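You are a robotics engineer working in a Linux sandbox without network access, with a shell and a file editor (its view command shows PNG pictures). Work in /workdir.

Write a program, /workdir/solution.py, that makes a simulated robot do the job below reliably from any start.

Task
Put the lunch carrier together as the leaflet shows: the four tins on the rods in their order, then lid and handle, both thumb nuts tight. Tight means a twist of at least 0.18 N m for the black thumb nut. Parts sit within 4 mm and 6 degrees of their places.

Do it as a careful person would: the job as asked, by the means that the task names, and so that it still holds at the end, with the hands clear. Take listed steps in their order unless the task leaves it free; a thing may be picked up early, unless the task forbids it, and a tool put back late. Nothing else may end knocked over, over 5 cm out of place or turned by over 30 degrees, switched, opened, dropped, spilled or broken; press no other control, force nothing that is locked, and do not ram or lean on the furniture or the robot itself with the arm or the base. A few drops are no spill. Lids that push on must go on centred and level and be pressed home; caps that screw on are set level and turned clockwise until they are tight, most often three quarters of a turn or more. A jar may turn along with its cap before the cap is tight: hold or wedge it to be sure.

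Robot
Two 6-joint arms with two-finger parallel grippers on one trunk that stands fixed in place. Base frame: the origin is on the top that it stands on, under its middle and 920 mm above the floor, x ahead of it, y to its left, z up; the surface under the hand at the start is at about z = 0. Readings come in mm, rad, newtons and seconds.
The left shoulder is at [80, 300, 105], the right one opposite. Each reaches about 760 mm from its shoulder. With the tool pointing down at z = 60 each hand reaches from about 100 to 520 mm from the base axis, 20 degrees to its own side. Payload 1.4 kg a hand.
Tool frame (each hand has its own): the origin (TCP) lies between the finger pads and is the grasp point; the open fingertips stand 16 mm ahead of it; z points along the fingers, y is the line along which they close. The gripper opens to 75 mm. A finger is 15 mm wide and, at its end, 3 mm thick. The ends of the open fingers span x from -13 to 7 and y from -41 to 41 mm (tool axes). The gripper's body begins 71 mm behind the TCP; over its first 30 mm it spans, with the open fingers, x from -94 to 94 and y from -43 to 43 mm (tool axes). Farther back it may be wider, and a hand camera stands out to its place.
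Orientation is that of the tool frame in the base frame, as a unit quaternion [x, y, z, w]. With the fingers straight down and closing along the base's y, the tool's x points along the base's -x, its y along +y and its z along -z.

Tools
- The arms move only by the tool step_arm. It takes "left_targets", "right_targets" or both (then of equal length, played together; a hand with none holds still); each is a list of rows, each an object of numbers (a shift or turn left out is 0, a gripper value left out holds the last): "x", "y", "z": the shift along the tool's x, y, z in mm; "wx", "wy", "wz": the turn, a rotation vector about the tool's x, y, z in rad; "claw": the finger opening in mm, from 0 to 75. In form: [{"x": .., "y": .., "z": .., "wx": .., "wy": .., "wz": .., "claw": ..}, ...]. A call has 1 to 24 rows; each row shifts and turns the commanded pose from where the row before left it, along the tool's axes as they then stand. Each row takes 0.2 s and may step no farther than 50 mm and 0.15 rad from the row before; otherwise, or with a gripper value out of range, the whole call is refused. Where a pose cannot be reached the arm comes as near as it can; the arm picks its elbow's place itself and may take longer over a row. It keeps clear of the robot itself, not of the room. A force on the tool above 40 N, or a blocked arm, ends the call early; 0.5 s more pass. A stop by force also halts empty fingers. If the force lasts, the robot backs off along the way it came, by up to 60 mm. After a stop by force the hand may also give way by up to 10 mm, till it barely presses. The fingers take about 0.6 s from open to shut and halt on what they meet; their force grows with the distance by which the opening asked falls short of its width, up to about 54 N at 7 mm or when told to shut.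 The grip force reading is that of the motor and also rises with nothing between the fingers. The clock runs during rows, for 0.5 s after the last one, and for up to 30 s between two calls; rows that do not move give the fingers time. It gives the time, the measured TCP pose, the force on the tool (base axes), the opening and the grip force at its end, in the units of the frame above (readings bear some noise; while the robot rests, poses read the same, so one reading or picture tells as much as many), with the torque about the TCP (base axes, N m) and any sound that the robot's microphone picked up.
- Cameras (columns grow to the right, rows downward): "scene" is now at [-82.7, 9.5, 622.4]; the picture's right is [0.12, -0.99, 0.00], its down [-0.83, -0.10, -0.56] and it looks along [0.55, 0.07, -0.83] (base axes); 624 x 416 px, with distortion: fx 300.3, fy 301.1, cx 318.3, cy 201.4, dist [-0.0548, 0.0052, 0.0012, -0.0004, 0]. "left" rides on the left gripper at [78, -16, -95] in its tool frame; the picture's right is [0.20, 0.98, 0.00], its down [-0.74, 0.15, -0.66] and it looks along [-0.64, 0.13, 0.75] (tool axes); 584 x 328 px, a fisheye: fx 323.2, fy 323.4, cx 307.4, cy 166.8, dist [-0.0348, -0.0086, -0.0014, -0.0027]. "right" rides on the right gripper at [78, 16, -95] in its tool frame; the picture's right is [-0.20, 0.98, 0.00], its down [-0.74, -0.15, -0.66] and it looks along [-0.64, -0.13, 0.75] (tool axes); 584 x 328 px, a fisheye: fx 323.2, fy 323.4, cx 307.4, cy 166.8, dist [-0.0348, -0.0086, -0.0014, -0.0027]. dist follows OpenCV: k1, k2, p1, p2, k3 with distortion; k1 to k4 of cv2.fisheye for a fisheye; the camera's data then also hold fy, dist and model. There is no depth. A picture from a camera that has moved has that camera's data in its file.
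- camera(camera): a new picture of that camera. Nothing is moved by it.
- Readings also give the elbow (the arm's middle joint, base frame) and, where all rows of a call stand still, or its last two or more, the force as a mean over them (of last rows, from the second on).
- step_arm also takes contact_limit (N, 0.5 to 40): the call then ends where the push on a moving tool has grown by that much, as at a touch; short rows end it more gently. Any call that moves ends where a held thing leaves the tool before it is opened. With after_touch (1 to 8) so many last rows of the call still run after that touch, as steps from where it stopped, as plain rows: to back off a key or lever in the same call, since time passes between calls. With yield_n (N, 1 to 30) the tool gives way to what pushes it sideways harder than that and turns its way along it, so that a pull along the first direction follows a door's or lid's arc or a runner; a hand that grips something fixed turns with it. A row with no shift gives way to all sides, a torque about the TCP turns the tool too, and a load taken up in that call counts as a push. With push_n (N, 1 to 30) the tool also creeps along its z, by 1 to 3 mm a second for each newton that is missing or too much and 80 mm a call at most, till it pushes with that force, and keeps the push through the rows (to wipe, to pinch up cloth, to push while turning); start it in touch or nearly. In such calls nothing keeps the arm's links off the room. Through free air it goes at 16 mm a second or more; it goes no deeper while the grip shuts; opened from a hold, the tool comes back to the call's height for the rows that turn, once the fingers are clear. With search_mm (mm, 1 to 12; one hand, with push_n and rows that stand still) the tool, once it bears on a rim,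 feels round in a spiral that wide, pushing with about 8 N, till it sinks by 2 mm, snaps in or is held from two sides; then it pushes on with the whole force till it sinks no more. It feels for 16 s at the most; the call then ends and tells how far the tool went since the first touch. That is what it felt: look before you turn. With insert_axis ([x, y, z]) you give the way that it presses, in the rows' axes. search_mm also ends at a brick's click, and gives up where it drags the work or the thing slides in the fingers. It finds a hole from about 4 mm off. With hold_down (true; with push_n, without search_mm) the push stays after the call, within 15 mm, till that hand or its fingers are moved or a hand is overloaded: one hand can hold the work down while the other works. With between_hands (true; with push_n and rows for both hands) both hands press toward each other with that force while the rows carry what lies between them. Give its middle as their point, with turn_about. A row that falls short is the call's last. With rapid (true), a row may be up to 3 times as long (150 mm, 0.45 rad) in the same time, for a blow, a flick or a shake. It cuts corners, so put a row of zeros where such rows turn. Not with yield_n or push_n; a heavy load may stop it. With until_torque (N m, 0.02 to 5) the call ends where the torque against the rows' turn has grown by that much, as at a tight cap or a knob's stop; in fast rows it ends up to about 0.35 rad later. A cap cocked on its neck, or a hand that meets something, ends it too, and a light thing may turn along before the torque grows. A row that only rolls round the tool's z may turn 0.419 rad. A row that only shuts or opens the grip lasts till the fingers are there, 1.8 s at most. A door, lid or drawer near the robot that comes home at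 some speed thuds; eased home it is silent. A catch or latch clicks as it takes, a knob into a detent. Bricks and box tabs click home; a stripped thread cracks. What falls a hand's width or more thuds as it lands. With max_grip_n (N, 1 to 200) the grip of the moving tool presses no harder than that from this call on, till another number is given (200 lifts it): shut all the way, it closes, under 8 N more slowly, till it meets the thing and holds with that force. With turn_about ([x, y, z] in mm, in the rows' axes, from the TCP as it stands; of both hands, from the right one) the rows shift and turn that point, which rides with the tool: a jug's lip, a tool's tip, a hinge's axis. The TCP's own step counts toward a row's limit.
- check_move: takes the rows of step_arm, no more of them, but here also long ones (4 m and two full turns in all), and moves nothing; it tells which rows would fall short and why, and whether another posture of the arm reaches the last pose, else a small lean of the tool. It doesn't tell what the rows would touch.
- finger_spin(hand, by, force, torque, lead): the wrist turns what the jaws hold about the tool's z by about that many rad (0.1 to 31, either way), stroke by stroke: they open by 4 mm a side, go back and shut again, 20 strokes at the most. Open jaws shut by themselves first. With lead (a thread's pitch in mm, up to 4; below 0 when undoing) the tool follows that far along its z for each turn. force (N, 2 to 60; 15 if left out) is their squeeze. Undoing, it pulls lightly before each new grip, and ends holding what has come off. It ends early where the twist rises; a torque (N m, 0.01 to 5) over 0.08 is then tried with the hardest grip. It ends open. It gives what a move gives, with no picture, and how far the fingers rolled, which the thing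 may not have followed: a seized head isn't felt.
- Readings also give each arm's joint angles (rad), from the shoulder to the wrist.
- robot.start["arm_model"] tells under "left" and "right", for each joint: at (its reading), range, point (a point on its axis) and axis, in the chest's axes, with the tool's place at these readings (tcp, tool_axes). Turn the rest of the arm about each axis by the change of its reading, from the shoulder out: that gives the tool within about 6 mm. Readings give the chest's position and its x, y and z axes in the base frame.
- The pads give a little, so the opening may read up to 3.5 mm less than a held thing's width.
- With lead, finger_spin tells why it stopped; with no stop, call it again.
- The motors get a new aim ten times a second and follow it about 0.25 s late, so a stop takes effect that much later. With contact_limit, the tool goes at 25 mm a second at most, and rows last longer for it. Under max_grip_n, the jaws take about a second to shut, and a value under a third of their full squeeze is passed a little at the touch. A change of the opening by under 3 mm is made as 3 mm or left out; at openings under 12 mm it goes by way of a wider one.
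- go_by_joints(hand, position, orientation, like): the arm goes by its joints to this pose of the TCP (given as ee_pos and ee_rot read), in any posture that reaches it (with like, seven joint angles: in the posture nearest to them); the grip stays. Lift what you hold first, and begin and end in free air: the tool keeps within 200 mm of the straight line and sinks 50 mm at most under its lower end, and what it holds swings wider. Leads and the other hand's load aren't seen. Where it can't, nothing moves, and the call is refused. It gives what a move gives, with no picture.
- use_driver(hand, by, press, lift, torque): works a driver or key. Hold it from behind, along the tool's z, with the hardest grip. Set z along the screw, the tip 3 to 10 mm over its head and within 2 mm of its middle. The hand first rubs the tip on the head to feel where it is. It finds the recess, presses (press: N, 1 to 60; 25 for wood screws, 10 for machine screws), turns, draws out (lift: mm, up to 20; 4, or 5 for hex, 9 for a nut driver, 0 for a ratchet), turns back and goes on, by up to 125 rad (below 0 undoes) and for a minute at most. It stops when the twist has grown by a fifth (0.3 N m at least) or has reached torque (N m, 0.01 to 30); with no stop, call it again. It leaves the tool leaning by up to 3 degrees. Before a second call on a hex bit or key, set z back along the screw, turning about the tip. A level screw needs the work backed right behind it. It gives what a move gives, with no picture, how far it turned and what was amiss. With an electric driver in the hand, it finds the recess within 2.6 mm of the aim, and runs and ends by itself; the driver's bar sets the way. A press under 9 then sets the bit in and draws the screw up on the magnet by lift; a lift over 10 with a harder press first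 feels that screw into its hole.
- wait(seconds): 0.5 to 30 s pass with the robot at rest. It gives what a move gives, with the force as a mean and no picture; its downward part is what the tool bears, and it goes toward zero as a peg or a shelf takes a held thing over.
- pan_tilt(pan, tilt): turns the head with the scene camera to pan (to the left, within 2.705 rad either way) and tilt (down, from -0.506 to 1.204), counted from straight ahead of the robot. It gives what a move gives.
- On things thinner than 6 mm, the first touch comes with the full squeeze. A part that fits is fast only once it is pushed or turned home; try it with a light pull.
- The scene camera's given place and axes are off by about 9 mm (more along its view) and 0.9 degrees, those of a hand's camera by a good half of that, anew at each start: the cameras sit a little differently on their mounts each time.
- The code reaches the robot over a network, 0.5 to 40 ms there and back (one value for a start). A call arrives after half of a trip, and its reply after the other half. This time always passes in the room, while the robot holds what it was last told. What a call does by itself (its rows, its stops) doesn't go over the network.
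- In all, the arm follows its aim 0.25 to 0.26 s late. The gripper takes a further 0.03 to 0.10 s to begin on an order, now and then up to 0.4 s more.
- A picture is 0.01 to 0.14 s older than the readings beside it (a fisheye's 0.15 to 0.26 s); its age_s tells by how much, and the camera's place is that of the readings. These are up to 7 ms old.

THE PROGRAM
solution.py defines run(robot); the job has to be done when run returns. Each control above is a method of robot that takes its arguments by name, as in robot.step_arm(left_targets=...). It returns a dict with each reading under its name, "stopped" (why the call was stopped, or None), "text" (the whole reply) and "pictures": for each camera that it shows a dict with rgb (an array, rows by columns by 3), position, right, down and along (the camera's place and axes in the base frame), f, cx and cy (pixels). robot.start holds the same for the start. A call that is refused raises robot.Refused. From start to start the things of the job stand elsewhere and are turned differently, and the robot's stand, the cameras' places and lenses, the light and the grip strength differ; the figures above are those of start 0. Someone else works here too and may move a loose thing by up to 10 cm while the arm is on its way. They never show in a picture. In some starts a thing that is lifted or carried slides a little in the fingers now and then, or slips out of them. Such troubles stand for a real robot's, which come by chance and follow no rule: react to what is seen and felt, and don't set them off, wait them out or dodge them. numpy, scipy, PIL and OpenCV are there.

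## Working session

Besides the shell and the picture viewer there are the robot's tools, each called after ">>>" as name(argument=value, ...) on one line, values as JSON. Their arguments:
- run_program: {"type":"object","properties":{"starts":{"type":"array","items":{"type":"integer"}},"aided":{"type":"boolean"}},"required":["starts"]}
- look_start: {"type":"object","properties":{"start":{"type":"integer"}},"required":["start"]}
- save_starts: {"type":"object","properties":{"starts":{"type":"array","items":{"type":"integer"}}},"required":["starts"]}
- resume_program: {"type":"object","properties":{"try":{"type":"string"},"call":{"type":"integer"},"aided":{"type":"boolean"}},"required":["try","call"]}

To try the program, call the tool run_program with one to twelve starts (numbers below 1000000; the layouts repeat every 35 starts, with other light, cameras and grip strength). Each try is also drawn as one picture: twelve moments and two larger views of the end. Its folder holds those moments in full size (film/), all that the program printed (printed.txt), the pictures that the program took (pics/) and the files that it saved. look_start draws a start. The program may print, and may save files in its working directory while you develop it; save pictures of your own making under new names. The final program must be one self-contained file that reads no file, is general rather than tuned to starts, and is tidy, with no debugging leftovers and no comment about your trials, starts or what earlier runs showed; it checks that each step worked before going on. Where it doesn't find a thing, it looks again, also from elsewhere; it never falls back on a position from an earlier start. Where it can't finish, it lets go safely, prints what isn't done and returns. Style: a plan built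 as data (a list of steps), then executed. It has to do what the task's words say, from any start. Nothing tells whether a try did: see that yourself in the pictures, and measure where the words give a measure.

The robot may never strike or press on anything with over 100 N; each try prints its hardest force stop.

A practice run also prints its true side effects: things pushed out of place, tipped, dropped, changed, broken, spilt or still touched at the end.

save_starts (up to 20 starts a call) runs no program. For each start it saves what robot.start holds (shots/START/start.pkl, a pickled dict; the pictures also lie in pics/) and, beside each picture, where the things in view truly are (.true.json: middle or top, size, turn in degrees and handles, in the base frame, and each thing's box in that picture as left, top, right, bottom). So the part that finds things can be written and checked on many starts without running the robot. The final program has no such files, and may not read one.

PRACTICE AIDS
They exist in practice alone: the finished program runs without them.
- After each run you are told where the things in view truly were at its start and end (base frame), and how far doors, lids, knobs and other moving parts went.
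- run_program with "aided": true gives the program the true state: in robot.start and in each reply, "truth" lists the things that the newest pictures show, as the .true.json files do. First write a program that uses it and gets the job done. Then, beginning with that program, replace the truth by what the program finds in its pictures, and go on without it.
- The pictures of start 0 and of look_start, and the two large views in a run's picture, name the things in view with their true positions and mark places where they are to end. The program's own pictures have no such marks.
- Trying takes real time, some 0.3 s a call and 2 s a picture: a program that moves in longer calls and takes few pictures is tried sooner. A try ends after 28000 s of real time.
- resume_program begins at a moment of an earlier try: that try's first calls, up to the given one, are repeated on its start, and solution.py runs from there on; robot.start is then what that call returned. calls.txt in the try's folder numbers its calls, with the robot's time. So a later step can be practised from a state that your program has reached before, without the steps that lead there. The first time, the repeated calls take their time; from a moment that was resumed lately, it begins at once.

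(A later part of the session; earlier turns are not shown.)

```bash
cd /workdir && cat src/50_fit* src/60_find* src/70_room*
```

```text
# ---------------------------------------------------------------- fitting shapes to the edges in pictures

@dataclass(eq=False)
class Thing:
    name: str
    shape: Shape
    pose: np.ndarray
    support: tuple = (0., 0.)     # the share of its body's and of its ends' edges that the last fit found
    spread: np.ndarray = None     # how sure the last fit was: rad and mm


FINGER = [Solid([(x, y, z) for z, xs, thick in layers for x in xs for y in (0, thick)]) for layers in (
    ((16, (-6, 6), 3), (0, (-20, 7), 5.5), (-14, (-31, 8), 8.5)),
    ((-14, (-31, 8), 8.5), (-55, (-93, 10), 27), (-70, (-93, 10), 27)))]
PALM = [block((-95, 11), (-50, 50), (-88, -55)), block((-74, -14), (-30, 30), (-200, -88))]
CAMERA_SPREAD = np.r_[[0.12 * DEG] * 3, [0.8] * 3]


def hand_solids(tool, opening):
    """(pose, solid) for the two fingers and the palm."""
    fingers = [tool @ np.diag([1., side, 1, 1]) @ shift(y=opening / 2) for side in (1, -1)]
    return [(pose, solid) for pose in fingers for solid in FINGER] + [(tool, solid) for solid in PALM]


def seen_edges(shot, thing, things):
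    """The thing's edge points in the shot, unhidden: (their indices, places, pixels, normals in the picture)."""
    eye, edges = shot.pose[:3, 3], thing.shape.edges
    points, tangents = carry(thing.pose, edges[:, :3]), edges[:, 3:6] @ thing.pose[:3, :3].T
    across = np.cross(tangents, unit(points - eye))
    points = points + edges[:, 6:] * (unit(across) + edges[:, 6:] * np.cross(unit(across), tangents)
                                      / dot(points - eye, np.cross(tangents, unit(across)))[:, None])
    pixels = shot.project(points)
    index = np.flatnonzero((pixels > 4).all(1) & (pixels < np.array(shot.rgb.shape[1::-1]) - 5).all(1)
                           & (norm(across) > 0.2))
    screens = [(pose, solid, 2.) for pose, solid in shot.hands()]
    screens += [(other.pose, solid, -0.4) for other in things for solid in other.shape.solids]
    for pose, solid, grown in screens:
        local = carry(inverse(pose), np.vstack([eye, points[index]]))
        index = index[~solid.hides(local[0], local[1:], grown)]
    along = unit(shot.project(points[index] + 0.1 * tangents[index]) - pixels[index])
    return index, points[index], pixels[index], along[:, ::-1] * [1, -1]


def sampled(image, pixels):
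    pixels = pixels.astype(np.float32)
    return cv2.remap(image, pixels[..., 0], pixels[..., 1], cv2.INTER_LINEAR, borderMode=cv2.BORDER_REPLICATE)


def edge_candidates(shot, pixels, normals, reach):
    """The best few edges along each normal: their offsets in pixels and their strengths from 0 to 1."""
    offsets = np.arange(-reach, reach + 0.1, 0.5)
    tangents = normals[:, None, ::-1] * [1, -1]
    spots = pixels[:, None] + offsets[:, None] * normals[:, None]
    by_x, by_y = [sum(sampled(image, spots + side * tangents) for side in (-1.3, 0, 1.3)) / 3 for image in shot.gradients()]
    across = norm(by_x * normals[:, None, :1] + by_y * normals[:, None, 1:])
    aligned = across ** 2 / (norm(by_x) ** 2 + norm(by_y) ** 2 + 1e-9)
    before, here, after = across[:, :-2], across[:, 1:-1], across[:, 2:]
    strength = (here > before) * (here >= after) * here ** 2 / (here ** 2 + 0.035 ** 2) * aligned[:, 1:-1] ** 3
    offset = offsets[1:-1] + 0.25 * (after - before) / np.maximum(2 * here - before - after, 1e-9)
    best = np.argsort(-strength, 1)[:, :3 + int(reach // 4)]
    strength = np.take_along_axis(strength, best, 1)
    return np.where(strength > 0, np.take_along_axis(offset, best, 1), 0), strength


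def fit(shots, loose, things, reaches=(8, 4, 3), camera_trust=None):
    """Move the things in `loose` (thing: spread of its pose) till their edges lie on those in the shots.

    Each camera may shift too, as far as camera_trust (the inverse covariance of all their poses) allows.
    `things` are all that can hide an edge."""
    movers = list(loose) + shots
    start = [mover.pose for mover in movers]
    prior = np.diag(np.concatenate(list(loose.values()) + [CAMERA_SPREAD] * len(shots)) ** -2.)
    if camera_trust is not None:
        prior[6 * len(loose):, 6 * len(loose):] = camera_trust
    for reach in reaches:
        slopes, offsets, strengths, owners = [], [], [], []
        for s, shot in enumerate(shots, len(loose)):
            for t, thing in enumerate(loose):
                index, points, pixels, normals = seen_edges(shot, thing, things)
                if not len(index):
                    continue
                by_shift = dot(shot.project(points + 0.1 * np.eye(3)[:, None]) - pixels, normals).T / 0.1
                slope = np.zeros((len(index), len(movers), 6))
                for k, sign in ((t, 1), (s, -1)):
                    slope[:, k] = sign * np.c_[np.cross(points - movers[k].pose[:3, 3], by_shift), by_shift]
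                offset, strength = edge_candidates(shot, pixels, normals, reach)
                slopes.append(slope.reshape(len(index), -1))
                offsets.append(offset)
                strengths.append(strength)
                owners.append(2 * t + (index >= len(thing.shape.body)))
        if not slopes:
            raise Trouble("nothing of the %s is in view" % movers[0].name)
        slopes, offsets, strengths, owners = map(np.concatenate, (slopes, offsets, strengths, owners))
        moved = np.concatenate([step_between(a, mover.pose) for a, mover in zip(start, movers)])
        step = np.zeros(len(prior))
        for blur in np.geomspace(reach / 2.5, max(0.6, reach / 10), 12):
            likely = strengths * np.exp(-0.5 * ((offsets - (slopes @ step)[:, None]) / blur) ** 2)
            likely /= likely.sum(1, keepdims=True) + 0.15
            trust = 0.3 / (blur ** 2 + 0.3)
            normal = trust * (slopes.T * likely.sum(1)) @ slopes + prior
            step = np.linalg.solve(normal, trust * slopes.T @ dot(likely, offsets) - prior @ moved)
        for mover, own in zip(movers, step.reshape(-1, 6)):
            mover.pose = nudged(mover.pose, own)
    found = (strengths * (np.abs(offsets - (slopes @ step)[:, None]) < 1)).max(1)
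    share = np.bincount(owners, found, 2 * len(loose)) / (np.bincount(owners, minlength=2 * len(loose)) + 5)
    for thing, own, unsure in zip(loose, share.reshape(-1, 2), np.sqrt(np.diag(np.linalg.inv(normal))).reshape(-1, 6)):
        thing.support, thing.spread = tuple(own), unsure


def best_fit(shots, loose, things):
    """Fit with narrow and with wide searches, and keep what finds the most edges."""
    movers, results = list(loose) + shots, []
    start = [mover.pose for mover in movers]
    for reaches in ((4, 3, 2), (8, 5, 3, 2), (14, 9, 5, 3, 2), (22, 14, 9, 5, 3, 2)):
        for mover, pose in zip(movers, start):
            mover.pose = pose
        fit(shots, loose, things, reaches)
        results.append((sum(sum(thing.support) for thing in loose), [vars(mover).copy() for mover in movers]))
    for mover, state in zip(movers, max(results, key=lambda result: result[0])[1]):
        vars(mover).update(state)


# ---------------------------------------------------------------- finding things on the table

CELL = 2.
WORK_AREA = (0., 700., -620., 820.)
LEVEL = 1e-5


class GroundPlan:
    """Many pictures laid over each other on level planes: what lies at a plane's height stands out there."""

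    def __init__(self, shots, area):
        self.shots, self.corner, self.kept = shots, np.array(area[::2]), {}
        self.size = tuple(8 * math.ceil((high - low) / CELL / 8) for low, high in (area[:2], area[2:]))
        self.fields = [self.edge_field(shot) for shot in shots]

    @staticmethod
    def edge_field(shot):
        """Per pixel: the structure tensor of its edge, and whether no hand covers it."""
        by_x, by_y = shot.gradients()
        tensor = np.dstack([dot(by_x, by_x), dot(by_x, by_y), dot(by_y, by_y)])
        tensor /= tensor[..., :1] + tensor[..., 2:] + 0.05 ** 2
        free = np.pad(np.ones(np.array(by_x.shape[:2]) - 4, np.float32), 2)
        for pose, solid in shot.hands():
            points = carry(pose, solid.points)
            if dot(points - shot.pose[:3, 3], shot.pose[:3, 2]).min() > 10:
                cv2.fillConvexPoly(free, cv2.convexHull(shot.project(points).round().astype(np.int32)), 0)
        return np.dstack([cv2.GaussianBlur(tensor, (0, 0), 1.2), free])

    def place(self, cell):
        return self.corner + CELL * np.asarray(cell)

    def pixel_maps(self, shot, height):
        """Where each cell shows in the shot, and how that changes along x and y."""
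        x, y = np.meshgrid(*[low + CELL * (np.arange(0, n, 8) + 3.5) for low, n in zip(self.corner, self.size)],
                           indexing="ij")
        pixels = shot.project(np.dstack([x, y, np.full_like(x, height)])).astype(np.float32)
        return [cv2.resize(grid, self.size[::-1]) for grid in (pixels, *np.gradient(pixels, axis=(0, 1)))]

    def edges(self, height):
        """Per cell the mean edge as a complex number: its strength, and twice the angle of its normal."""
        if height not in self.kept:
            total, seen = np.zeros(self.size, np.complex64), np.ones(self.size, np.float32)
            for shot, edge_field in zip(self.shots, self.fields):
                pixels, by_x, by_y = self.pixel_maps(shot, height)
                values = sampled(edge_field, pixels)
                at = values[..., 3] > 0.9
                (xx, xy, yy, _), (u, v) = values[at].T, (by_x[at] + 1j * by_y[at]).T
                doubled = xx * u * u + 2 * xy * u * v + yy * v * v
                size = xx * abs(u) ** 2 + 2 * xy * (u * v.conj()).real + yy * abs(v) ** 2
                weight = np.minimum(np.abs((u * v.conj()).imag) / (8 * CELL) ** 2, 1)
                total[at] += weight * doubled * (xx + yy) / (size + 1e-6)
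                seen[at] += weight
            self.kept[height] = scipy.fft.fft2(total / seen)
        return self.kept[height]

    def brightness(self, height):
        layers = []
        for shot, edge_field in zip(self.shots, self.fields):
            grey, pixels = shot.rgb.mean(2, dtype=np.float32), self.pixel_maps(shot, height)[0]
            layers.append([sampled(image, pixels) for image in (np.log((grey + 10) / (np.median(grey) + 10))
                                                                * edge_field[..., 3], edge_field[..., 3].copy())])
        total, seen = np.sum(layers, 0)
        return total / (seen + 0.5)

    def match(self, edges, foot, yaws):
        """Per cell: how well the level ones of these edges match at the best of the yaws, and that yaw."""
        edges = edges[np.abs(edges[:, 5]) < 0.1]
        heights = 2 * np.round((foot + edges[:, 2]) / 2)
        best, best_yaw = np.full(self.size, -1.), np.zeros(self.size)
        for yaw in yaws:
            tangents = (edges[:, 3] + 1j * edges[:, 4]) * np.exp(1j * yaw)
            points = ((edges[:, 0] + 1j * edges[:, 1]) * np.exp(1j * yaw) + 1j * tangents * edges[:, 6]) / CELL
            spectrum = 0
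            for height in set(heights):
                template, at = np.zeros(self.size, np.complex64), heights == height
                np.add.at(template, (points[at].real.round().astype(int), points[at].imag.round().astype(int)),
                          -tangents[at] ** 2)
                spectrum = spectrum + self.edges(height) * scipy.fft.fft2(template).conj()
            score = scipy.fft.ifft2(spectrum).real / len(edges)
            best_yaw[score > best], best = yaw, np.maximum(best, score)
        return best, best_yaw

    def peaks(self, score, count, apart, taken=()):
        """The cells of the highest scores, some way apart, and outside the things that are taken."""
        places, score, cells = self.place(np.dstack(np.indices(self.size))), score.copy(), []
        for thing in taken:
            score[norm(places - thing.pose[:2, 3]) < (22 if thing.shape is HANDLE else 0.6 * thing.shape.radius + 10)] = -np.inf
        for _ in range(count):
            cells.append(np.unravel_index(score.argmax(), self.size))
            score[norm(places - self.place(cells[-1])) < apart] = -np.inf
        return cells

    def guesses(self, shape, foot, count, taken=()):
        """Likely poses of a shape whose foot is at that height."""
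        if shape is NUT:
            light = self.brightness(foot + 14)
            score = np.minimum(cv2.erode(cv2.GaussianBlur(cv2.dilate(light, np.ones((13, 13))), (0, 0), 2), None), 0.3)
            score, yaw = score - cv2.dilate(light, np.ones((7, 7))), np.zeros(self.size)
            score = score * np.maximum(self.match(shape.body, foot, [0])[0], 0)
        else:
            score, yaw = self.match(shape.edges, foot, np.arange(0, math.pi, 5 / shape.radius))
        return [standing(*self.place(cell), foot, yaw[cell]) for cell in self.peaks(score, count, 25, taken)]


def standing_spread(across, up=0.3):
    return np.array([LEVEL, LEVEL, across / 80, across, across, up])


def best_shots(shots, thing, things, count):
    worth = [len(seen_edges(shot, thing, things)[0]) / norm(shot.pose[:3, 3] - thing.pose[:3, 3]) for shot in shots]
    return [copy.copy(shots[i]) for i in np.argsort(worth)[::-1][:count] if worth[i] > 0]


def wall_colour(shots, tin, things):
    """The colour of a tin's outside, as the logarithms of red, green and blue over the pictures' own means."""
    wall, colours = Shape(ring(61, 28), NO_EDGES, TIN.solids), []
    for shot in shots:
        pixels = seen_edges(shot, Thing("", wall, tin.pose), things)[2]
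        if len(pixels):
            colours.append(np.log((sampled(shot.rgb, pixels[None])[0] + 8.) / (shot.rgb.mean((0, 1)) + 8)))
    return np.median(np.vstack(colours), 0) if colours else np.zeros(3)


def colour_name(colour):
    return ("red", "green", "blue")[colour.argmax()] if np.ptp(colour) > 0.17 else "white"


def recognised(thing):
    body, ends = thing.support
    return body > 0.7 if thing.shape is TRAY else body > 0.45 and ends > 0.3 and body + ends > 0.9


def identify(plan, thing, feet, known):
    """Put the thing where the pictures show its shape best, away from the known things; False if nowhere."""
    taken = [other for other in known if (other.shape is TRAY) == (thing.shape is TRAY)]
    rivals = []
    for foot in feet:
        for pose in plan.guesses(thing.shape, foot, 12 if thing.shape is NUT else 6, taken):
            rival = Thing(thing.name, thing.shape, pose)
            shots = best_shots(plan.shots, rival, known + [rival], 8)
            if shots:
                fit(shots, {rival: standing_spread(3)}, known + [rival], (6, 3))
            if recognised(rival) and (thing.shape is not TIN
                                      or thing.name.startswith(colour_name(wall_colour(shots, rival, known + [rival])))):
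                rivals.append(rival)
    if rivals:
        thing.pose = max(rivals, key=lambda rival: sum(rival.support)).pose
    return bool(rivals)


def tin_rims(shots):
    """Four round stand-ins for the tins, found while the cameras' heights are still unsure."""
    plan, rim = GroundPlan(shots, WORK_AREA), TIN.body[TIN.body[:, 2] > 50]
    score = np.max([plan.match(rim, foot, [0])[0] for foot in range(-12, 21, 4)], 0)
    shape = Shape(TIN.body, NO_EDGES, TIN.solids[:1])
    return [Thing("tin", shape, standing(*plan.place(cell), TRAY_FLOOR, 0)) for cell in plan.peaks(score, 4, 100)
            if score[cell] > 0.45 * score.max()]


# ---------------------------------------------------------------- room to move

def row_of_balls(start, end, radius):
    count = 1 + math.ceil(norm(np.subtract(end, start)) / (1.3 * radius))
    return np.c_[np.linspace(start, end, count), np.full(count, radius)]


# Balls (x, y, z, radius) that fill a finger and the rest of the hand (tool axes), and the links (their own axes).
FINGER_BALLS = np.vstack([row_of_balls((back, y, z), (front, y, z), radius) for z, back, front, y, radius in (
    (13.5, -5, 4, 1.5, 2.7), (7, -10, 4, 2, 3.2), (-1, -17, 3.5, 2.5, 3.8), (-10, -24, 3, 3.5, 4.8),
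    (-20, -31, 2, 5.5, 6.8), (-31, -42, 0, 8, 9), (-45, -61, -3, 11, 12))])
HAND_BALLS = np.vstack([row_of_balls((-78, y, -70), (-8, y, -70), 20) for y in (-28, 0, 28)]
                       + [row_of_balls((-44, 0, -110), (-44, 0, -180), 34), row_of_balls((20, 0, -100), (55, 0, -100), 20),
                          row_of_balls((80, -14, -99), (80, 14, -99), 20)])
LINK_BALLS = {1: row_of_balls((0, 0, 0), (0, 0, UPPER_ARM), 55), 2: row_of_balls((40, 0, 50), FOREARM, 48),
              4: row_of_balls((-40, 0, 0), (-70, 0, 0), 38)}
FIXTURES = [Thing(name, Shape(NO_EDGES, NO_EDGES, solids), place) for name, solids, place in (
    ("head's post", [drum(25, 0, 700), drum(48, 0, 12)], shift(-30)),
    ("left base", [drum(62, 0, 150), block((-45, 45), (-105, 105), (0, 8))], shift(60, 300)),
    ("right base", [drum(62, 0, 150), block((-45, 45), (-105, 105), (0, 8))], shift(60, -300)),
    ("back of the table", [Solid([(x, y, z) for x, z in ((550, 0), (615, 280), (900, 280), (900, 0)) for y in (-900, 250)]),
                           block((635, 900), (250, 900), (0, 280))], shift()),
    ("ends of the table", [block((0, 900), (-900, -630), (0, 150)), block((0, 900), (860, 1100), (0, 280))], shift()))]
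UNSEEN = Thing("things not seen yet", Shape(NO_EDGES, NO_EDGES, [block((170, 700), (-900, 900), (0, 240))]), shift())
PLENTY = 40.


def balls_of(arm, angles, opening):
    """Middles and radii of the balls that fill the arm, the hand's first."""
    fingers = FINGER_BALLS + [0, opening / 2, 0, 0]
    hand, links = np.vstack([fingers, fingers * [1, -1, 1, 1], HAND_BALLS]), arm.links(angles)
    middles = [carry(links[..., 5, :, :] @ shift(*WRIST_TO_TCP), hand[:, :3])]
    middles += [carry(links[..., link, :, :], balls[:, :3]) for link, balls in LINK_BALLS.items()]
    return np.concatenate(middles, -2), np.concatenate([hand[:, 3]] + [balls[:, 3] for balls in LINK_BALLS.values()])


def gaps_to(things, middles, radii):
    """For each set of balls its gap to each thing, up to PLENTY."""
    gaps = np.full((len(middles), len(things)), PLENTY)
    for k, thing in enumerate(things):
        local = carry(inverse(thing.pose), middles)
        near = (local[..., 2] - radii < thing.shape.height + PLENTY) & (
            norm(local[..., :2]) - radii < thing.shape.radius + PLENTY)
        (sets, balls), local = np.nonzero(near), local[near]
        for solid in thing.shape.solids:
            np.minimum.at(gaps[:, k], sets, solid.distance(local, radii[balls] + PLENTY) - radii[balls])
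    return gaps


def gap_between(middles, radii, others, other_radii):
    return (norm(middles[..., :, None, :] - others[..., None, :, :]) - radii[:, None] - other_radii).min((-1, -2))


@dataclass
class Room:
    """What one arm has to keep clear of, with this opening and this load (points in the tool's axes)."""
    arm: Arm
    opening: float
    things: list
    load: np.ndarray = field(default_factory=lambda: np.zeros((0, 3)))
    other_arm: tuple = None

    def gaps(self, angles):
        middles, radii = balls_of(self.arm, angles, self.opening)
        hand = 2 * len(FINGER_BALLS) + len(HAND_BALLS)
        upper_arm = slice(hand, hand + len(LINK_BALLS[1]))
        coarse = slice(2 * len(FINGER_BALLS), hand)
        gaps = [gap_between(middles[:, coarse], radii[coarse], middles[:, upper_arm], radii[upper_arm])]
        middles = np.concatenate([middles, carry(self.arm.tool(angles), self.load)], 1)
        radii = np.r_[radii, np.full(len(self.load), 3.)]
        if self.other_arm:
            gaps.append(gap_between(middles[:, ::2], radii[::2] + 12, *self.other_arm))
        moving = np.delete(np.arange(len(radii)), range(hand, hand + 2))
        middles, radii = middles[:, moving], radii[moving]
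        gaps.append((middles[..., 2] - radii).min(1))
        return np.minimum(np.c_[np.transpose(gaps), gaps_to(self.things + FIXTURES, middles, radii)], PLENTY)

    def cost(self, tools, least=2.):
        """For poses of the tool (..., steps, 4, 4): how cramped the worst step is; infinite if one won't do."""
        angles = self.arm.solve(tools)
        room = self.arm.room(angles).min(-1) / DEG
        cost, fine = np.full(room.shape, np.inf), room > 2.5
        if fine.any():
            gaps = self.gaps(angles[fine].reshape(-1, 6)).reshape(fine.sum(), angles.shape[-2], -1).min(1)
            cramped = np.sum(np.maximum(25 - gaps, 0) ** 2, 1) + 4 * np.maximum(10 - room[fine], 0) ** 2
            cost[fine] = np.where(gaps.min(1) > least, cramped, np.inf)
        return cost

    def between(self, start, goal):
        """Joint angles along the way; a load keeps its tilt."""
        count = 2 + int(np.abs(goal - start) @ [45, 40, 30, 25, 18, 10])
        angles = np.linspace(start, goal, count)
        if len(self.load):
            tools = self.arm.tool(angles)
            ups = Rotation.from_matrix(tools[:, :3, :3]).inv().apply([0, 0, 1])
            wanted = unit(np.linspace(ups[0], ups[-1], count))
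            tools[:, :3, :3] = tools[:, :3, :3] @ Rotation.from_rotvec(np.cross(wanted, ups)).as_matrix()
            angles = self.arm.solve(tools)
        return angles

    def route(self, start, goal, chance):
        """A clear way between two sets of joint angles: straight, or by up to two stops drawn at random."""
        ends = self.arm.tool(np.array([start, goal]))
        end_gaps, end_room = self.gaps(np.array([start, goal])), self.arm.room(np.array([start, goal]))

        def clear(way, margin):
            if self.arm.room(way).min() < min(DEG, end_room.min() - 0.2 * DEG):
                return False
            travelled = norm(self.arm.tool(way)[:, None, :3, 3] - ends[:, :3, 3])
            needed = (end_gaps - 2 + 0.15 * travelled[..., None]).min(1)
            return bool((self.gaps(way) >= np.minimum(margin, needed)).all())

        for margin, count in ((22, 150), (14, 300), (9, 600)):
            if clear(self.between(start, goal), margin):
                return self.between(start, goal)
            stops = self.stops(start, goal, count, chance)
            stops = stops[self.gaps(stops).min(1) > margin + 3]
            stops = stops[np.argsort(norm(stops - start) + norm(stops - goal))][:count // 3]
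            firsts, lasts = [], []
            for stop in stops:
                leaves, arrives = clear(self.between(start, stop), margin), clear(self.between(stop, goal), margin)
                pairs = [(stop, stop)] * (leaves and arrives)
                pairs += [(stop, last) for last in lasts[:5] if leaves] + [(first, stop) for first in firsts[:5] if arrives]
                for first, last in pairs:
                    if clear(self.between(first, last), margin):
                        return np.vstack([self.between(*leg) for leg in ((start, first), (first, last), (last, goal))])
                firsts, lasts = firsts + [stop] * leaves, lasts + [stop] * arrives
        raise Trouble("no clear way for the %s arm" % self.arm.name)

    def stops(self, start, goal, count, chance):
        share = np.clip(chance.uniform(-0.4, 1.4, (8 * count, 1)), 0, 1)
        tools = self.arm.tool(start + share * (goal - start))
        places = tools[:, :3, 3] + chance.normal([0, 0, 70], [80, 80, 70], (len(tools), 3)) * chance.random((len(tools), 1))
        if len(self.load):
            nearest = self.arm.tool(np.where(share < 0.5, start, goal))
            tools = turn(Z, chance.normal(0, 0.8, len(tools))) @ nearest
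        else:
            tools = tools @ turn(Y, chance.normal(-0.2, 0.25, len(tools)))
        tools[:, :3, 3] = places
        angles = self.arm.solve(tools)
        return angles[self.arm.room(angles) > 2 * DEG][:count]
```

```bash
cd /workdir && cat src/80_cell* src/82_look*
```

```text
# ---------------------------------------------------------------- moving

STICKING = np.array([.05, .12, .05, .6, .6, .62]) * DEG          # how far a moving joint trails its aim
TIN_SAG = np.array([0, .0016, .0018, .018, .019, .025]) * DEG    # how far a tin bends each joint, per mm of lever
QUICK, LADEN, GENTLE = 32., 16., 5.                              # mm a row
NARROW = 20.


class Hand(Arm):
    """An arm with its latest readings, what it was last told, and what it holds."""

    def __init__(self, name, reply):
        super().__init__(name)
        self.hear(reply)
        self.aim = self.wanted = self.now
        self.heading, self.claw = np.zeros(6), min(self.opening, 75.)
        self.held, self.grip, self.taken_from, self.last_shot = None, None, None, None

    def hear(self, reply):
        self.now, self.opening = self.reading(reply), reply[self.name + "_opening"]

    def where(self):
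        return self.tool(self.true(self.now))

    def meant(self):
        return self.tool(self.true(self.wanted))

    def miss(self, goal):
        """How far from where the goal has them the held thing's holes are, or else the fingertips."""
        marks = carry(inverse(self.grip), self.held.shape.holes) if self.held else [[0, 0, 10]]
        return carry(self.where(), marks) - carry(goal, marks)

    def told(self, read):
        """The pose of the tool as the robot reckons it."""
        return self.base @ inverse(self.shoulder()) @ self.tool(read)

    def lead(self, read):
        """How far the aim has to be ahead of the joints, for their friction and for the load."""
        lead = STICKING * self.heading
        if self.held and self.held.shape is TIN:
            lead = lead + TIN_SAG * self.jacobian(read, carry(self.tool(read) @ inverse(self.grip), [[0, 0, 22]])[0])[5]
        return lead

    def learn(self, share):
        """The robot's aim drifts from call to call: put this share of the present miss down to that."""
        self.aim = self.aim - share * (self.wanted - self.now)

    def rows_along(self, reads, pace):
        """Rows for step_arm along these read angles, with a soft start and end."""
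        reads = np.vstack([self.wanted, reads])
        tools = self.tool(reads)
        turns = Rotation.from_matrix(tools[1:, :3, :3] @ tools[:-1, :3, :3].transpose(0, 2, 1)).magnitude()
        way = np.r_[0, np.cumsum(np.maximum(norm(np.diff(tools[:, :3, 3], axis=0)), 340 * turns) + 1e-9)]
        speeds = np.ones(math.ceil(way[-1] / pace + 0.9))
        speeds[[0, -1]] = 0.5
        rows = []
        for mark in way[-1] * np.cumsum(speeds) / speeds.sum():
            wanted = np.array([np.interp(mark, way, joint) for joint in reads.T])
            self.heading = np.where(np.abs(wanted - self.wanted) > 0.04 * DEG, np.sign(wanted - self.wanted), self.heading)
            aim = np.clip(wanted + self.lead(wanted), JOINT_LOW, JOINT_HIGH)
            step = step_between(np.eye(4), inverse(self.told(self.aim)) @ self.told(aim))
            rows.append(dict(zip(("wx", "wy", "wz", "x", "y", "z"), step.tolist())))
            self.aim, self.wanted = aim, wanted
        return rows


class Cell:
    """The robot, and what is known of the things before it."""

    def __init__(self, robot):
        self.robot, self.chance = robot, np.random.default_rng(0)
        self.hands = [Hand(name, robot.start) for name in ("left", "right")]
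        self.things, self.frame = [UNSEEN], None
        self.seats = {}    # the parts that are on the rods: their poses in the frame's axes

    def other(self, hand):
        return self.hands[hand is self.hands[0]]

    def named(self, name):
        return next(thing for thing in self.things if thing.name == name)

    def follow_frame(self):
        for part, seat in self.seats.items():
            part.pose = self.frame.pose @ seat

    def call(self, hand, rows, **options):
        reply = self.robot.step_arm(**{hand.name + "_targets": rows}, **options)
        for each in self.hands:
            each.hear(reply)
            if each.held:
                each.held.pose = each.where() @ inverse(each.grip)
        return reply

    def drive(self, hand, angles, pace, still=1, **options):
        """Follow these true angles; returns why the robot stopped early, if it did."""
        rows = hand.rows_along(hand.read(angles), pace) + [{"x": 0.}] * still
        rows[0]["claw"] = float(hand.claw)
        for at in range(0, len(rows), 24):
            reply = self.call(hand, rows[at:at + 24], **options)
            stopped = reply["stopped"] or ("out of reach" if "out of reach" in reply["text"] else None)
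            if stopped:
                hand.aim, hand.wanted, hand.heading = hand.now, hand.now, np.zeros(6)
                return stopped
        return None

    def slide(self, hand, goal, pace, **options):
        """Move the tool straight to a pose."""
        start = hand.meant()
        step = step_between(start, goal)
        count = 2 + int(norm(step * [25, 25, 25, .1, .1, .1]))
        angles = hand.solve(np.array([nudged(start, share * step) for share in np.linspace(0, 1, count)]))
        if hand.room(angles[1:]).min() < min(0, hand.room(angles[0])) - 0.3 * DEG:
            raise Trouble("the %s arm can't reach there" % hand.name)
        return self.drive(hand, angles, pace, **options)

    def settle(self, hand, goal, within, rounds=10):
        """Come to rest at a pose in free air; returns whether that worked."""
        for _ in range(rounds):
            if self.slide(hand, goal, GENTLE):
                return False
            if norm(hand.miss(goal) * [1, 1, 0.5]).max() < within:
                return True
            hand.learn(0.7)
            behind = hand.wanted - hand.now
            hand.heading = np.where(np.abs(behind) > 0.15 * DEG, np.sign(behind), hand.heading)
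        return False

    def set_claw(self, hand, opening, **options):
        hand.claw = opening
        self.call(hand, [{"claw": float(opening)}, {"x": 0.}], **options)

    def room(self, hand, opening=None, without=(), alone=False):
        load = carry(inverse(hand.grip), hand.held.shape.points) if hand.held else np.zeros((0, 3))
        other = self.other(hand)
        return Room(hand, hand.claw if opening is None else opening,
                    [thing for thing in self.things if thing is not hand.held and thing not in without], load,
                    None if alone else balls_of(other, other.true(other.now), other.opening))

    def travel(self, hand, goal):
        """Bring the arm to these true angles by a clear way."""
        room = self.room(hand, max(hand.claw, hand.opening))
        way = room.route(hand.true(hand.wanted), goal, self.chance)
        stopped = self.drive(hand, way, LADEN if hand.held else QUICK, still=3)
        if stopped:
            raise Trouble("the %s arm stopped on its way: %s" % (hand.name, stopped))
        hand.learn(0.4)

    def snap(self, hand):
        picture = self.robot.camera(camera=hand.name)["pictures"][hand.name]
        hand.last_shot = Shot(hand, {each: (each.now, each.opening) for each in self.hands}, picture)
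        return hand.last_shot


# ---------------------------------------------------------------- looking around

# The right arm's joints, in degrees, for pictures of its half of the table from well above all that stands there.
SURVEY = np.array([
    [-21, -18, 95, 79, 42, 47], [-8, -6, 87, 55, -16, 108], [2, 3, 81, 68, 34, 107], [19, 5, 89, 22, 32, 106],
    [26, -18, 110, 25, 38, 106], [37, 7, 64, 79, 16, 41], [55, -11, 83, 77, 16, 49], [57, -9, 95, 79, -51, -108],
    [-29, -2, 84, 74, -25, -105], [-31, 7, 67, 73, 16, 49], [-31, 4, 80, 68, 41, 108], [-56, 15, 65, 68, 28, 103],
    [-60, -1, 86, 79, 48, 100], [-57, -10, 86, 71, 25, 43]]) * DEG
PARKED = np.array([-50, -25, 88, 72, 0, 0]) * DEG
PARTS = [("blue tin", TIN), ("white tin", TIN), ("red tin", TIN), ("green tin", TIN), ("lid", LID), ("frame", FRAME),
         ("handle", HANDLE), ("first nut", NUT), ("second nut", NUT)]


def mirrored(hand, angles):
    return hand.true(angles * [hand.side, 1, 1, 1, hand.side, hand.side])


def park(cell, hand):
    if norm(hand.true(hand.wanted) - mirrored(hand, PARKED)) > 0.1:
        cell.travel(hand, mirrored(hand, PARKED))


def rise(cell):
    """Take both hands straight up out of whatever stands around them, leaning only as the wrists need."""
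    for hand in cell.hands:
        x, y, z = hand.where()[:3, 3]
        outward = math.atan2(y - hand.base[1, 3], x - hand.base[0, 3])
        heights = np.linspace(z, 310, 20)[1:]
        tools = shift(x, y, heights) @ leaning(outward, np.interp(heights, [140, 180, 220, 310], [2, 9, 22, 42]) * DEG)
        stopped = cell.drive(hand, hand.solve(tools), LADEN)
        if stopped:
            raise Trouble("the %s hand could not rise: %s" % (hand.name, stopped))
        hand.claw = NARROW


def survey_shots(cell, scatter):
    """Pictures of the whole table; scatter (rad) makes the views differ from earlier ones."""
    shots = []
    for hand in cell.hands:
        if hand.held:
            continue
        hand.claw = NARROW
        for angles in SURVEY:
            tries = np.array([mirrored(hand, angles + cell.chance.normal(0, scatter + 0.005 * k, 6)) for k in range(30)])
            fine = np.isfinite(cell.room(hand).cost(hand.tool(tries)[:, None], least=18))
            if fine.any():
                cell.travel(hand, tries[fine.argmax()])
                shots.append(cell.snap(hand))
        park(cell, hand)
    return shots


def survey(cell):
    """Calibrate the arms, and find the parts and the trays."""
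    rise(cell)
    for attempt in range(3):
        shots = survey_shots(cell, 0.05 * attempt)
        calibration = Calibration(cell.hands, shots)
        rims = tin_rims(shots)
        calibration.anchor({rim: standing_spread(8) for rim in rims}, rims)
        plan, known, missing = GroundPlan(shots, WORK_AREA), [], []
        for name, shape in PARTS + [("tray", TRAY)] * 2:
            thing = Thing(name, shape, np.eye(4))
            found = identify(plan, thing, [0 if shape in (FRAME, TRAY) else TRAY_FLOOR], known)
            (known if found else missing).append(thing)
        if not missing:
            calibration.anchor({thing: standing_spread(2) for thing in known}, known)
            for thing in known:
                thing.pose = levelled(thing.pose)
            cell.things = known
            cell.frame = cell.named("frame")
            return
    raise Trouble("not found: " + ", ".join(thing.name for thing in missing))


def stations(cell, hand, targets, focus, count):
    """True angles from which the hand's camera sees much of the targets' ends around the focus, from several sides."""
    tries, draw, hand.claw = 9000, cell.chance.uniform, NARROW
    outward = math.atan2(*(focus - hand.base[:3, 3])[1::-1])
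    tools = leaning(outward + draw(-1.3, 1.3, tries), draw(0.1, 1.3, tries)) @ turn(Z, draw(-2, 2, tries))
    cameras = tools @ hand.camera_on_tool()
    rays = unit(np.c_[draw(-0.5, 0.5, tries), draw(-0.3, 0.1, tries), np.ones(tries)])
    rays = (cameras[:, :3, :3] @ rays[..., None])[..., 0]
    tools[:, :3, 3] = focus - draw(150, 270, (tries, 1)) * rays - cameras[:, :3, 3]
    tools = tools[(hand.room(hand.solve(tools)) > 4 * DEG) & (rays[:, 2] < 0.1)][:1200]
    tools = tools[np.isfinite(cell.room(hand).cost(tools[:, None], least=24))][:100]
    if not len(tools):
        raise Trouble("the %s hand finds no place to look from" % hand.name)
    shot, worth, cameras = copy.copy(hand.last_shot), np.zeros(len(tools)), tools @ hand.camera_on_tool()
    shot.postures = {each: (each.now, each.opening) for each in cell.hands}
    things = [thing for thing in cell.things if thing.shape is not TRAY and norm(thing.pose[:2, 3] - focus[:2]) < 100]
    for k, shot.pose in enumerate(cameras):
        for thing in targets:
            index, points = seen_edges(shot, thing, things)[:2]
            weight = (index >= len(thing.shape.body)) * np.exp(-(norm(points - focus) / 130) ** 4)
            weight *= 200 / norm(points - shot.pose[:3, 3])
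            worth[k] += sum(math.sqrt(weight[side * thing.shape.edges[index, 0] > 0].sum()) for side in (1, -1))
    ways, chosen = unit(focus - cameras[:, :3, 3]), []
    for _ in range(count):
        chosen.append(worth.argmax())
        worth *= 1 - 0.9 * np.maximum(dot(ways, ways[chosen[-1]]), 0) ** 4
    return list(hand.solve(tools[chosen]))


def views_from(cell, hand, places):
    """A picture from each of the places, beginning with the nearest."""
    shots, left = [], list(places)
    while left:
        left.sort(key=lambda place: -norm(place - hand.true(hand.wanted)))
        place = left.pop()
        if norm(place - hand.true(hand.wanted)) > 0.01:
            cell.travel(hand, place)
        shots.append(cell.snap(hand))
    return shots
```

```bash
cd /workdir && cat src/85_grips* src/88_skills*; cat dev/t27.py dev/world.py
```

```text
# ---------------------------------------------------------------- choosing grips and places

@dataclass
class Grips:
    """Poses of the tool in a thing's own axes, the opening to come with, and what it reads when the thing is held."""
    poses: np.ndarray
    opening: float
    width: tuple


def rim_grips():
    lug, side, ahead, tilt = combinations([0, math.pi], [1, -1], np.arange(35, 146, 10) * DEG, np.array([33, 40, 47]) * DEG)
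    return turn(Z, lug - side * ahead) @ shift(59.2, 0, 39.5 + 16 * np.cos(tilt) + 6 * np.sin(tilt)) @ leaning(side * math.pi / 2, tilt)


def knob_grips(height):
    azimuth, tilt = combinations(np.arange(0, 360, 15) * DEG, np.array([28, 34, 40]) * DEG)
    return shift(z=height) @ leaning(azimuth, tilt) @ shift(z=-9)


def bar_grips():
    end, around, along = combinations([0, math.pi], np.arange(-40, 41, 10) * DEG, np.arange(0, 41, 10) * DEG)
    return turn(Z, end) @ shift(z=53.3) @ turn(X, around) @ leaning(0, along) @ shift(z=-4)


GRIPS = {TIN: Grips(rim_grips(), 22, (1.2, 8)), LID: Grips(knob_grips(26.5), 40, (15, 24)),
         HANDLE: Grips(bar_grips(), 40, (14, 23)), NUT: Grips(knob_grips(13.5), 44, (21, 30))}
STAND_OFF, LIFT = 55., 45.
DETOUR = 400.    # what it costs to put a thing down on the way


def grip_steps(tools, lift):
    """The tool at a grip, on its way there along the fingers, and above it."""
    return np.stack([tools @ shift(z=-back) for back in (0, STAND_OFF / 2, STAND_OFF)]
                    + [shift(z=up) @ tools for up in np.linspace(0, lift, 2 + int(lift // 35))[1:]], -3)


def grip_cost(cell, hand, thing, poses, grips, lift=LIFT):
    """[pose, grip]: how awkward it is for the hand to take or leave the thing there."""
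    room = Room(hand, GRIPS[thing.shape].opening, [other for other in cell.things if other is not thing])
    tools = poses[:, None] @ grips
    return room.cost(grip_steps(tools, lift)) + (np.arccos(-tools[..., 2, 2]) / DEG - 30) ** 2 / 4


def free_places(cell, thing):
    """Poses in which the thing can stand for a while: on the table or on a tray's floor, clear of all else."""
    x, y, yaw = combinations(np.arange(130, 480, 25), np.arange(-200, 620, 25), np.arange(0, 180, 22.5) * DEG)
    poses, others = standing(x, y, 0, yaw), [other for other in cell.things if other is not thing]
    for tray in (other for other in others if other.shape is TRAY):
        poses[tray.shape.solids[0].distance(carry(inverse(tray.pose), poses[:, :3, 3]), 1) < 1, 2, 3] = TRAY_FLOOR
    solids = [copy.copy(other) for other in others]
    for tray in (other for other in solids if other.shape is TRAY):
        tray.shape = Shape(NO_EDGES, NO_EDGES, TRAY.solids[1:])
    outline = thing.shape.edges[::6, :3] * [1, 1, 0] + [0, 0, 3]
    gaps = gaps_to(solids + FIXTURES, carry(poses, outline), np.zeros(len(outline))).min(1)
    apart = np.min([norm(poses[:, :2, 3] - other.pose[:2, 3]) for other in others if other.shape is not TRAY], 0)
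    poses = poses[(gaps > 14) & (apart > 70)]
    poses = poses[cell.chance.permutation(len(poses))[:120]]
    return np.concatenate([poses, poses @ turn(Z, math.pi)])


def next_move(cell, thing, goal_costs):
    """How to bring the thing nearer to its goal: (hand, grip, where to put it down or None for the goal itself).

    goal_costs holds for each hand and grip how awkward the goal is to reach so."""
    grips, moves = GRIPS[thing.shape].poses, []
    here = {hand: grip_cost(cell, hand, thing, thing.pose[None], grips)[0] for hand in cell.hands}
    for hand in cell.hands:
        costs = here[hand] + goal_costs[hand]
        moves.append((costs.min(), hand, grips[costs.argmin()], None))
    least = min(costs.min() for costs in here.values()) + min(costs.min() for costs in goal_costs.values())
    if min(move[0] for move in moves) > least + DETOUR:
        places = free_places(cell, thing)

        def by_way_of_places(hand, costs):
            best = np.argsort(costs)[:np.clip(np.sum(costs < costs.min() + DETOUR), 1, 14)]
            total = grip_cost(cell, hand, thing, places, grips[best]) + costs[best]
            return total.min(1), best[total.argmin(1)]

        onward = np.min([by_way_of_places(hand, goal_costs[hand])[0] for hand in cell.hands], 0)
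        for hand in cell.hands:
            costs, chosen = by_way_of_places(hand, here[hand])
            best = np.argmin(costs + onward)
            moves.append((costs[best] + onward[best] + DETOUR, hand, grips[chosen[best]], places[best]))
    cost, *move = min(moves, key=lambda move: move[0])
    if not np.isfinite(cost):
        raise Trouble("no way to bring the %s to its place" % thing.name)
    return move


# ---------------------------------------------------------------- taking and leaving things

def look_closely(cell, hand, thing, shots):
    """One more picture of a standing thing; its pose is then as this hand's newest picture has it."""
    shots.append(cell.snap(hand))
    before = shots[-1].pose
    best_fit(shots, {thing: np.r_[[0.3 * DEG] * 2, 0.06, 5, 5, 1.5]}, cell.things)
    thing.pose = before @ inverse(shots[-1].pose) @ thing.pose
    return thing.support[0] > 0.4


def check_hold(hand):
    low, high = GRIPS[hand.held.shape].width
    if not low < hand.opening < high:
        name, hand.held = hand.held.name, None
        raise Trouble("the fingers don't hold the %s" % name)


def pick(cell, hand, thing, grip):
    park(cell, cell.other(hand))
    hand.claw, shots = GRIPS[thing.shape].opening, []
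    cell.travel(hand, hand.solve(thing.pose @ grip @ shift(z=-STAND_OFF)))
    for back, within in ((STAND_OFF / 2, 2), (0, 1.2)):
        if not look_closely(cell, hand, thing, shots):
            raise Trouble("the %s is not where it was" % thing.name)
        goal = thing.pose @ grip @ shift(z=-back)
        if cell.slide(hand, goal, GENTLE, contact_limit=20) or norm(hand.miss(goal)) > 7:
            raise Trouble("the hand met something on its way to the %s" % thing.name)
        hand.learn(0.7)
        cell.settle(hand, goal, within, rounds=4)
    cell.set_claw(hand, 0)
    hand.held, hand.grip, hand.taken_from = thing, inverse(thing.pose) @ hand.where(), thing.pose
    check_hold(hand)
    hand.wanted = hand.now
    cell.slide(hand, shift(z=LIFT) @ hand.meant(), 8)
    check_hold(hand)
    hand.learn(0.7)


def let_go(cell, hand):
    """Open the fingers, with the arm at ease, and draw back along them."""
    hand.held, hand.wanted, hand.heading = None, hand.now, np.zeros(6)
    cell.slide(hand, hand.where(), GENTLE, still=0)


def set_down(cell, hand, pose):
    """Lower the held thing from just above a pose till it stands, and leave it there."""
    thing, shots = hand.held, []
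    for depth in (2, 6, 10, 14):
        cell.slide(hand, shift(z=-depth) @ pose @ hand.grip, GENTLE)
        check_hold(hand)
        if hand.miss(hand.meant())[:, 2].mean() > 3.5:
            break
    if abs(thing.pose[2, 3] - pose[2, 3]) > 9:
        raise Trouble("the %s doesn't come to stand" % thing.name)
    let_go(cell, hand)
    cell.set_claw(hand, GRIPS[thing.shape].opening)
    thing.pose, start = standing(*thing.pose[:2, 3], pose[2, 3], yaw_of(thing.pose)), hand.meant()
    for back in (STAND_OFF / 2, STAND_OFF):
        cell.slide(hand, start @ shift(z=-back), 8, still=2)
        hand.learn(0.7)
        stands = look_closely(cell, hand, thing, shots)
    if not stands:
        raise Trouble("the %s is not where it was put" % thing.name)


def put_aside(cell, hand, place):
    above = shift(z=LIFT) @ place @ hand.grip
    cell.travel(hand, hand.solve(above))
    check_hold(hand)
    cell.settle(hand, shift(z=10 - LIFT) @ above, 2, rounds=4)
    set_down(cell, hand, place)


def fetch(cell, thing, goal_costs):
    """Get the thing into a hand, in a grip that suits its goal; returns that hand."""
    for _ in range(4):
        hand, grip, place = next_move(cell, thing, goal_costs)
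        pick(cell, hand, thing, grip)
        if place is None:
            return hand
        put_aside(cell, hand, place)
    raise Trouble("no grip on the %s that suits its place" % thing.name)


# ---------------------------------------------------------------- putting parts on the rods

CLEAR_ABOVE = ROD_TOP + 13


def gauge(cell, hand, places):
    """Find the held part and the rods in the same pictures, by both hands."""
    part, frame = hand.held, cell.frame
    shots = views_from(cell, cell.other(hand), places) + [cell.snap(hand)]
    check_hold(hand)
    best_fit(shots, {part: np.r_[[3 * DEG] * 3, 4, 4, 4], frame: standing_spread(3, 1)}, cell.things)
    cell.follow_frame()
    if min(part.support[0], frame.support[1]) < 0.4:
        raise Trouble("the %s and the rods are not where they should be" % part.name)
    hand.grip = inverse(part.pose) @ hand.where()


def slip_over_tips(cell, hand, seat, places):
    """One try at getting the holes over the rods' tips; if it fails the part is back above them."""
    part = hand.held
    depth = min(14., ROD_TOP - part.shape.holes[0, 2] - seat[2, 3] - 3)

    def at(gap):
        return cell.frame.pose @ shift(z=ROD_TOP + gap - part.shape.holes[0, 2] - seat[2, 3]) @ seat @ hand.grip

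    cell.settle(hand, at(7), 1.2)
    gauge(cell, hand, places)
    cell.settle(hand, at(4), 0.9, rounds=14)
    for gap in np.linspace(-3, -depth, 3):
        if cell.slide(hand, at(gap), 3) or np.abs(hand.miss(at(gap))).max() > 4:
            break
    else:
        gauge(cell, hand, places)
        if np.abs(hand.miss(at(gap))).max() < 3.5:
            return True
    cell.slide(hand, shift(z=12 - gap) @ hand.meant(), GENTLE)
    gauge(cell, hand, places)
    return False


def put_on_rods(cell, name, height):
    part, frame = cell.named(name), cell.frame
    seats, grips, rise = shift(z=height) @ turn(Z, [0, math.pi]), GRIPS[part.shape].poses, CLEAR_ABOVE - height
    costs = {hand: grip_cost(cell, hand, part, frame.pose @ seats, grips, rise).min(0) for hand in cell.hands}
    hand = fetch(cell, part, costs)
    seat = seats[grip_cost(cell, hand, part, frame.pose @ seats, hand.grip[None], rise).argmin()]
    above = frame.pose @ shift(z=rise) @ seat @ hand.grip
    cell.travel(hand, hand.solve(above))
    check_hold(hand)
    cell.settle(hand, above, 2.5, rounds=4)
    places = stations(cell, cell.other(hand), [part, frame], frame.pose[:3, 3] + [0, 0, CLEAR_ABOVE], 3)
    gauge(cell, hand, places)
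    if not any(slip_over_tips(cell, hand, seat, places) for _ in range(4)):
        raise Trouble("the %s doesn't go onto the rods" % name)
    park(cell, cell.other(hand))
    way = part.pose[2, 3] - height - 8
    for up in np.linspace(way, 0, 2 + int(abs(way) // 50))[1:] if way > 0 else []:
        goal = frame.pose @ shift(z=up + 8) @ seat @ hand.grip
        stopped = cell.slide(hand, goal, GENTLE)
        check_hold(hand)
        if stopped or hand.miss(goal)[:, 2].max() > 7:
            raise Trouble("the %s sticks on the rods" % name)
    set_down(cell, hand, frame.pose @ seat)
    cell.seats[part] = seat
from world import *
SE=dict(blue=6,white=53,red=100,green=147,lid=194.5,handle=208.5)
AZ=np.arange(0,360,5)*DEG; TI=np.arange(15,96,5)*DEG
def runs(ok):
    if ok.all(): return 72,0
    k=np.argmin(ok); o=np.roll(ok,-k); best=(0,0); n=0
    for i,v in enumerate(o):
        n=n+1 if v else 0
        if n>best[0]: best=(n,(i-n+1+k)%72)
    return best
def window(cell,h,N,side,least=4,dy=0):
    F=N['frame'].pose@turn(Z,dy*DEG)
    things=[Thing(n,N[n].shape,F@shift(z=z)) for n,z in SE.items() if n in('green','red','lid','handle')]+[Thing('nut',NUT,F@shift(-80*side,0,216))]
    p=carry(F,[[80*side,0,0]])[0]; room=Room(h,37,things); ok=[]
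    for z in (229,235):
        T=shift(p[0],p[1],z)@leaning(AZ[None,:]+0*TI[:,None],TI[:,None]+0*AZ)@shift(z=-9)
        ok.append(np.isfinite(room.cost(T[:,:,None],least)))
    ok=ok[0]&ok[1]; r=[runs(o) for o in ok]; i=max(range(len(r)),key=lambda i:r[i][0])
    T=shift(p[0],p[1],np.array([231,245,260]))@(leaning(AZ[None,:]+0*TI[:7,None],TI[:7,None]+0*AZ)@shift(z=-9))[:,:,None]; T=T.reshape(-1,3,4,4); q=h.solve(T); f=h.room(q).min(1)>2.5*DEG
    g=room.gaps(q[f].reshape(-1,6)).min(1).reshape(-1,3).min(1).max() if f.any() else -9
    return max(0,r[i][0]-1)*5,int(TI[i]/DEG+.5),g
if __name__=='__main__':
  for s in range(35):
    cell,N=world(s); F=N['frame'].pose; o=[]
    for side in sorted((1,-1),key=lambda g:norm(carry(F,[[80*g,0,0]])[0,:2]-[60,300])):
        o.append(' '.join('%s %3d(t%2d) p%3.0f'%(h.name[0],*window(cell,h,N,side)) for h in cell.hands))
    print('%2d (%3.0f %3.0f %4.0f)'%(s,*F[:2,3],wrapped(yaw_of(F),math.pi)/DEG),' | '.join(o))
from dv import *
import lay
SH={'tin':TIN,'frame':FRAME,'lid':LID,'handle':HANDLE,'tray':TRAY}
class Dummy:
    def __init__(s): s.start=pickle.load(open('shots/0/start.pkl','rb'))
D=Dummy()
def world(s):
    cell=Cell(D); cell.things=[]; N={}
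    for k,t in lay.things(s).items():
        kind=k.split()[-1]; sh=NUT if 'nut' in kind else SH.get(kind)
        if sh: n=k.split()[0] if kind in('tin','tray') else kind; N[n]=Thing(n,sh,tpose(t)); cell.things.append(N[n])
    for h in cell.hands: h.now=h.wanted=h.aim=h.read(mirrored(h,PARKED))
    return cell,N
```

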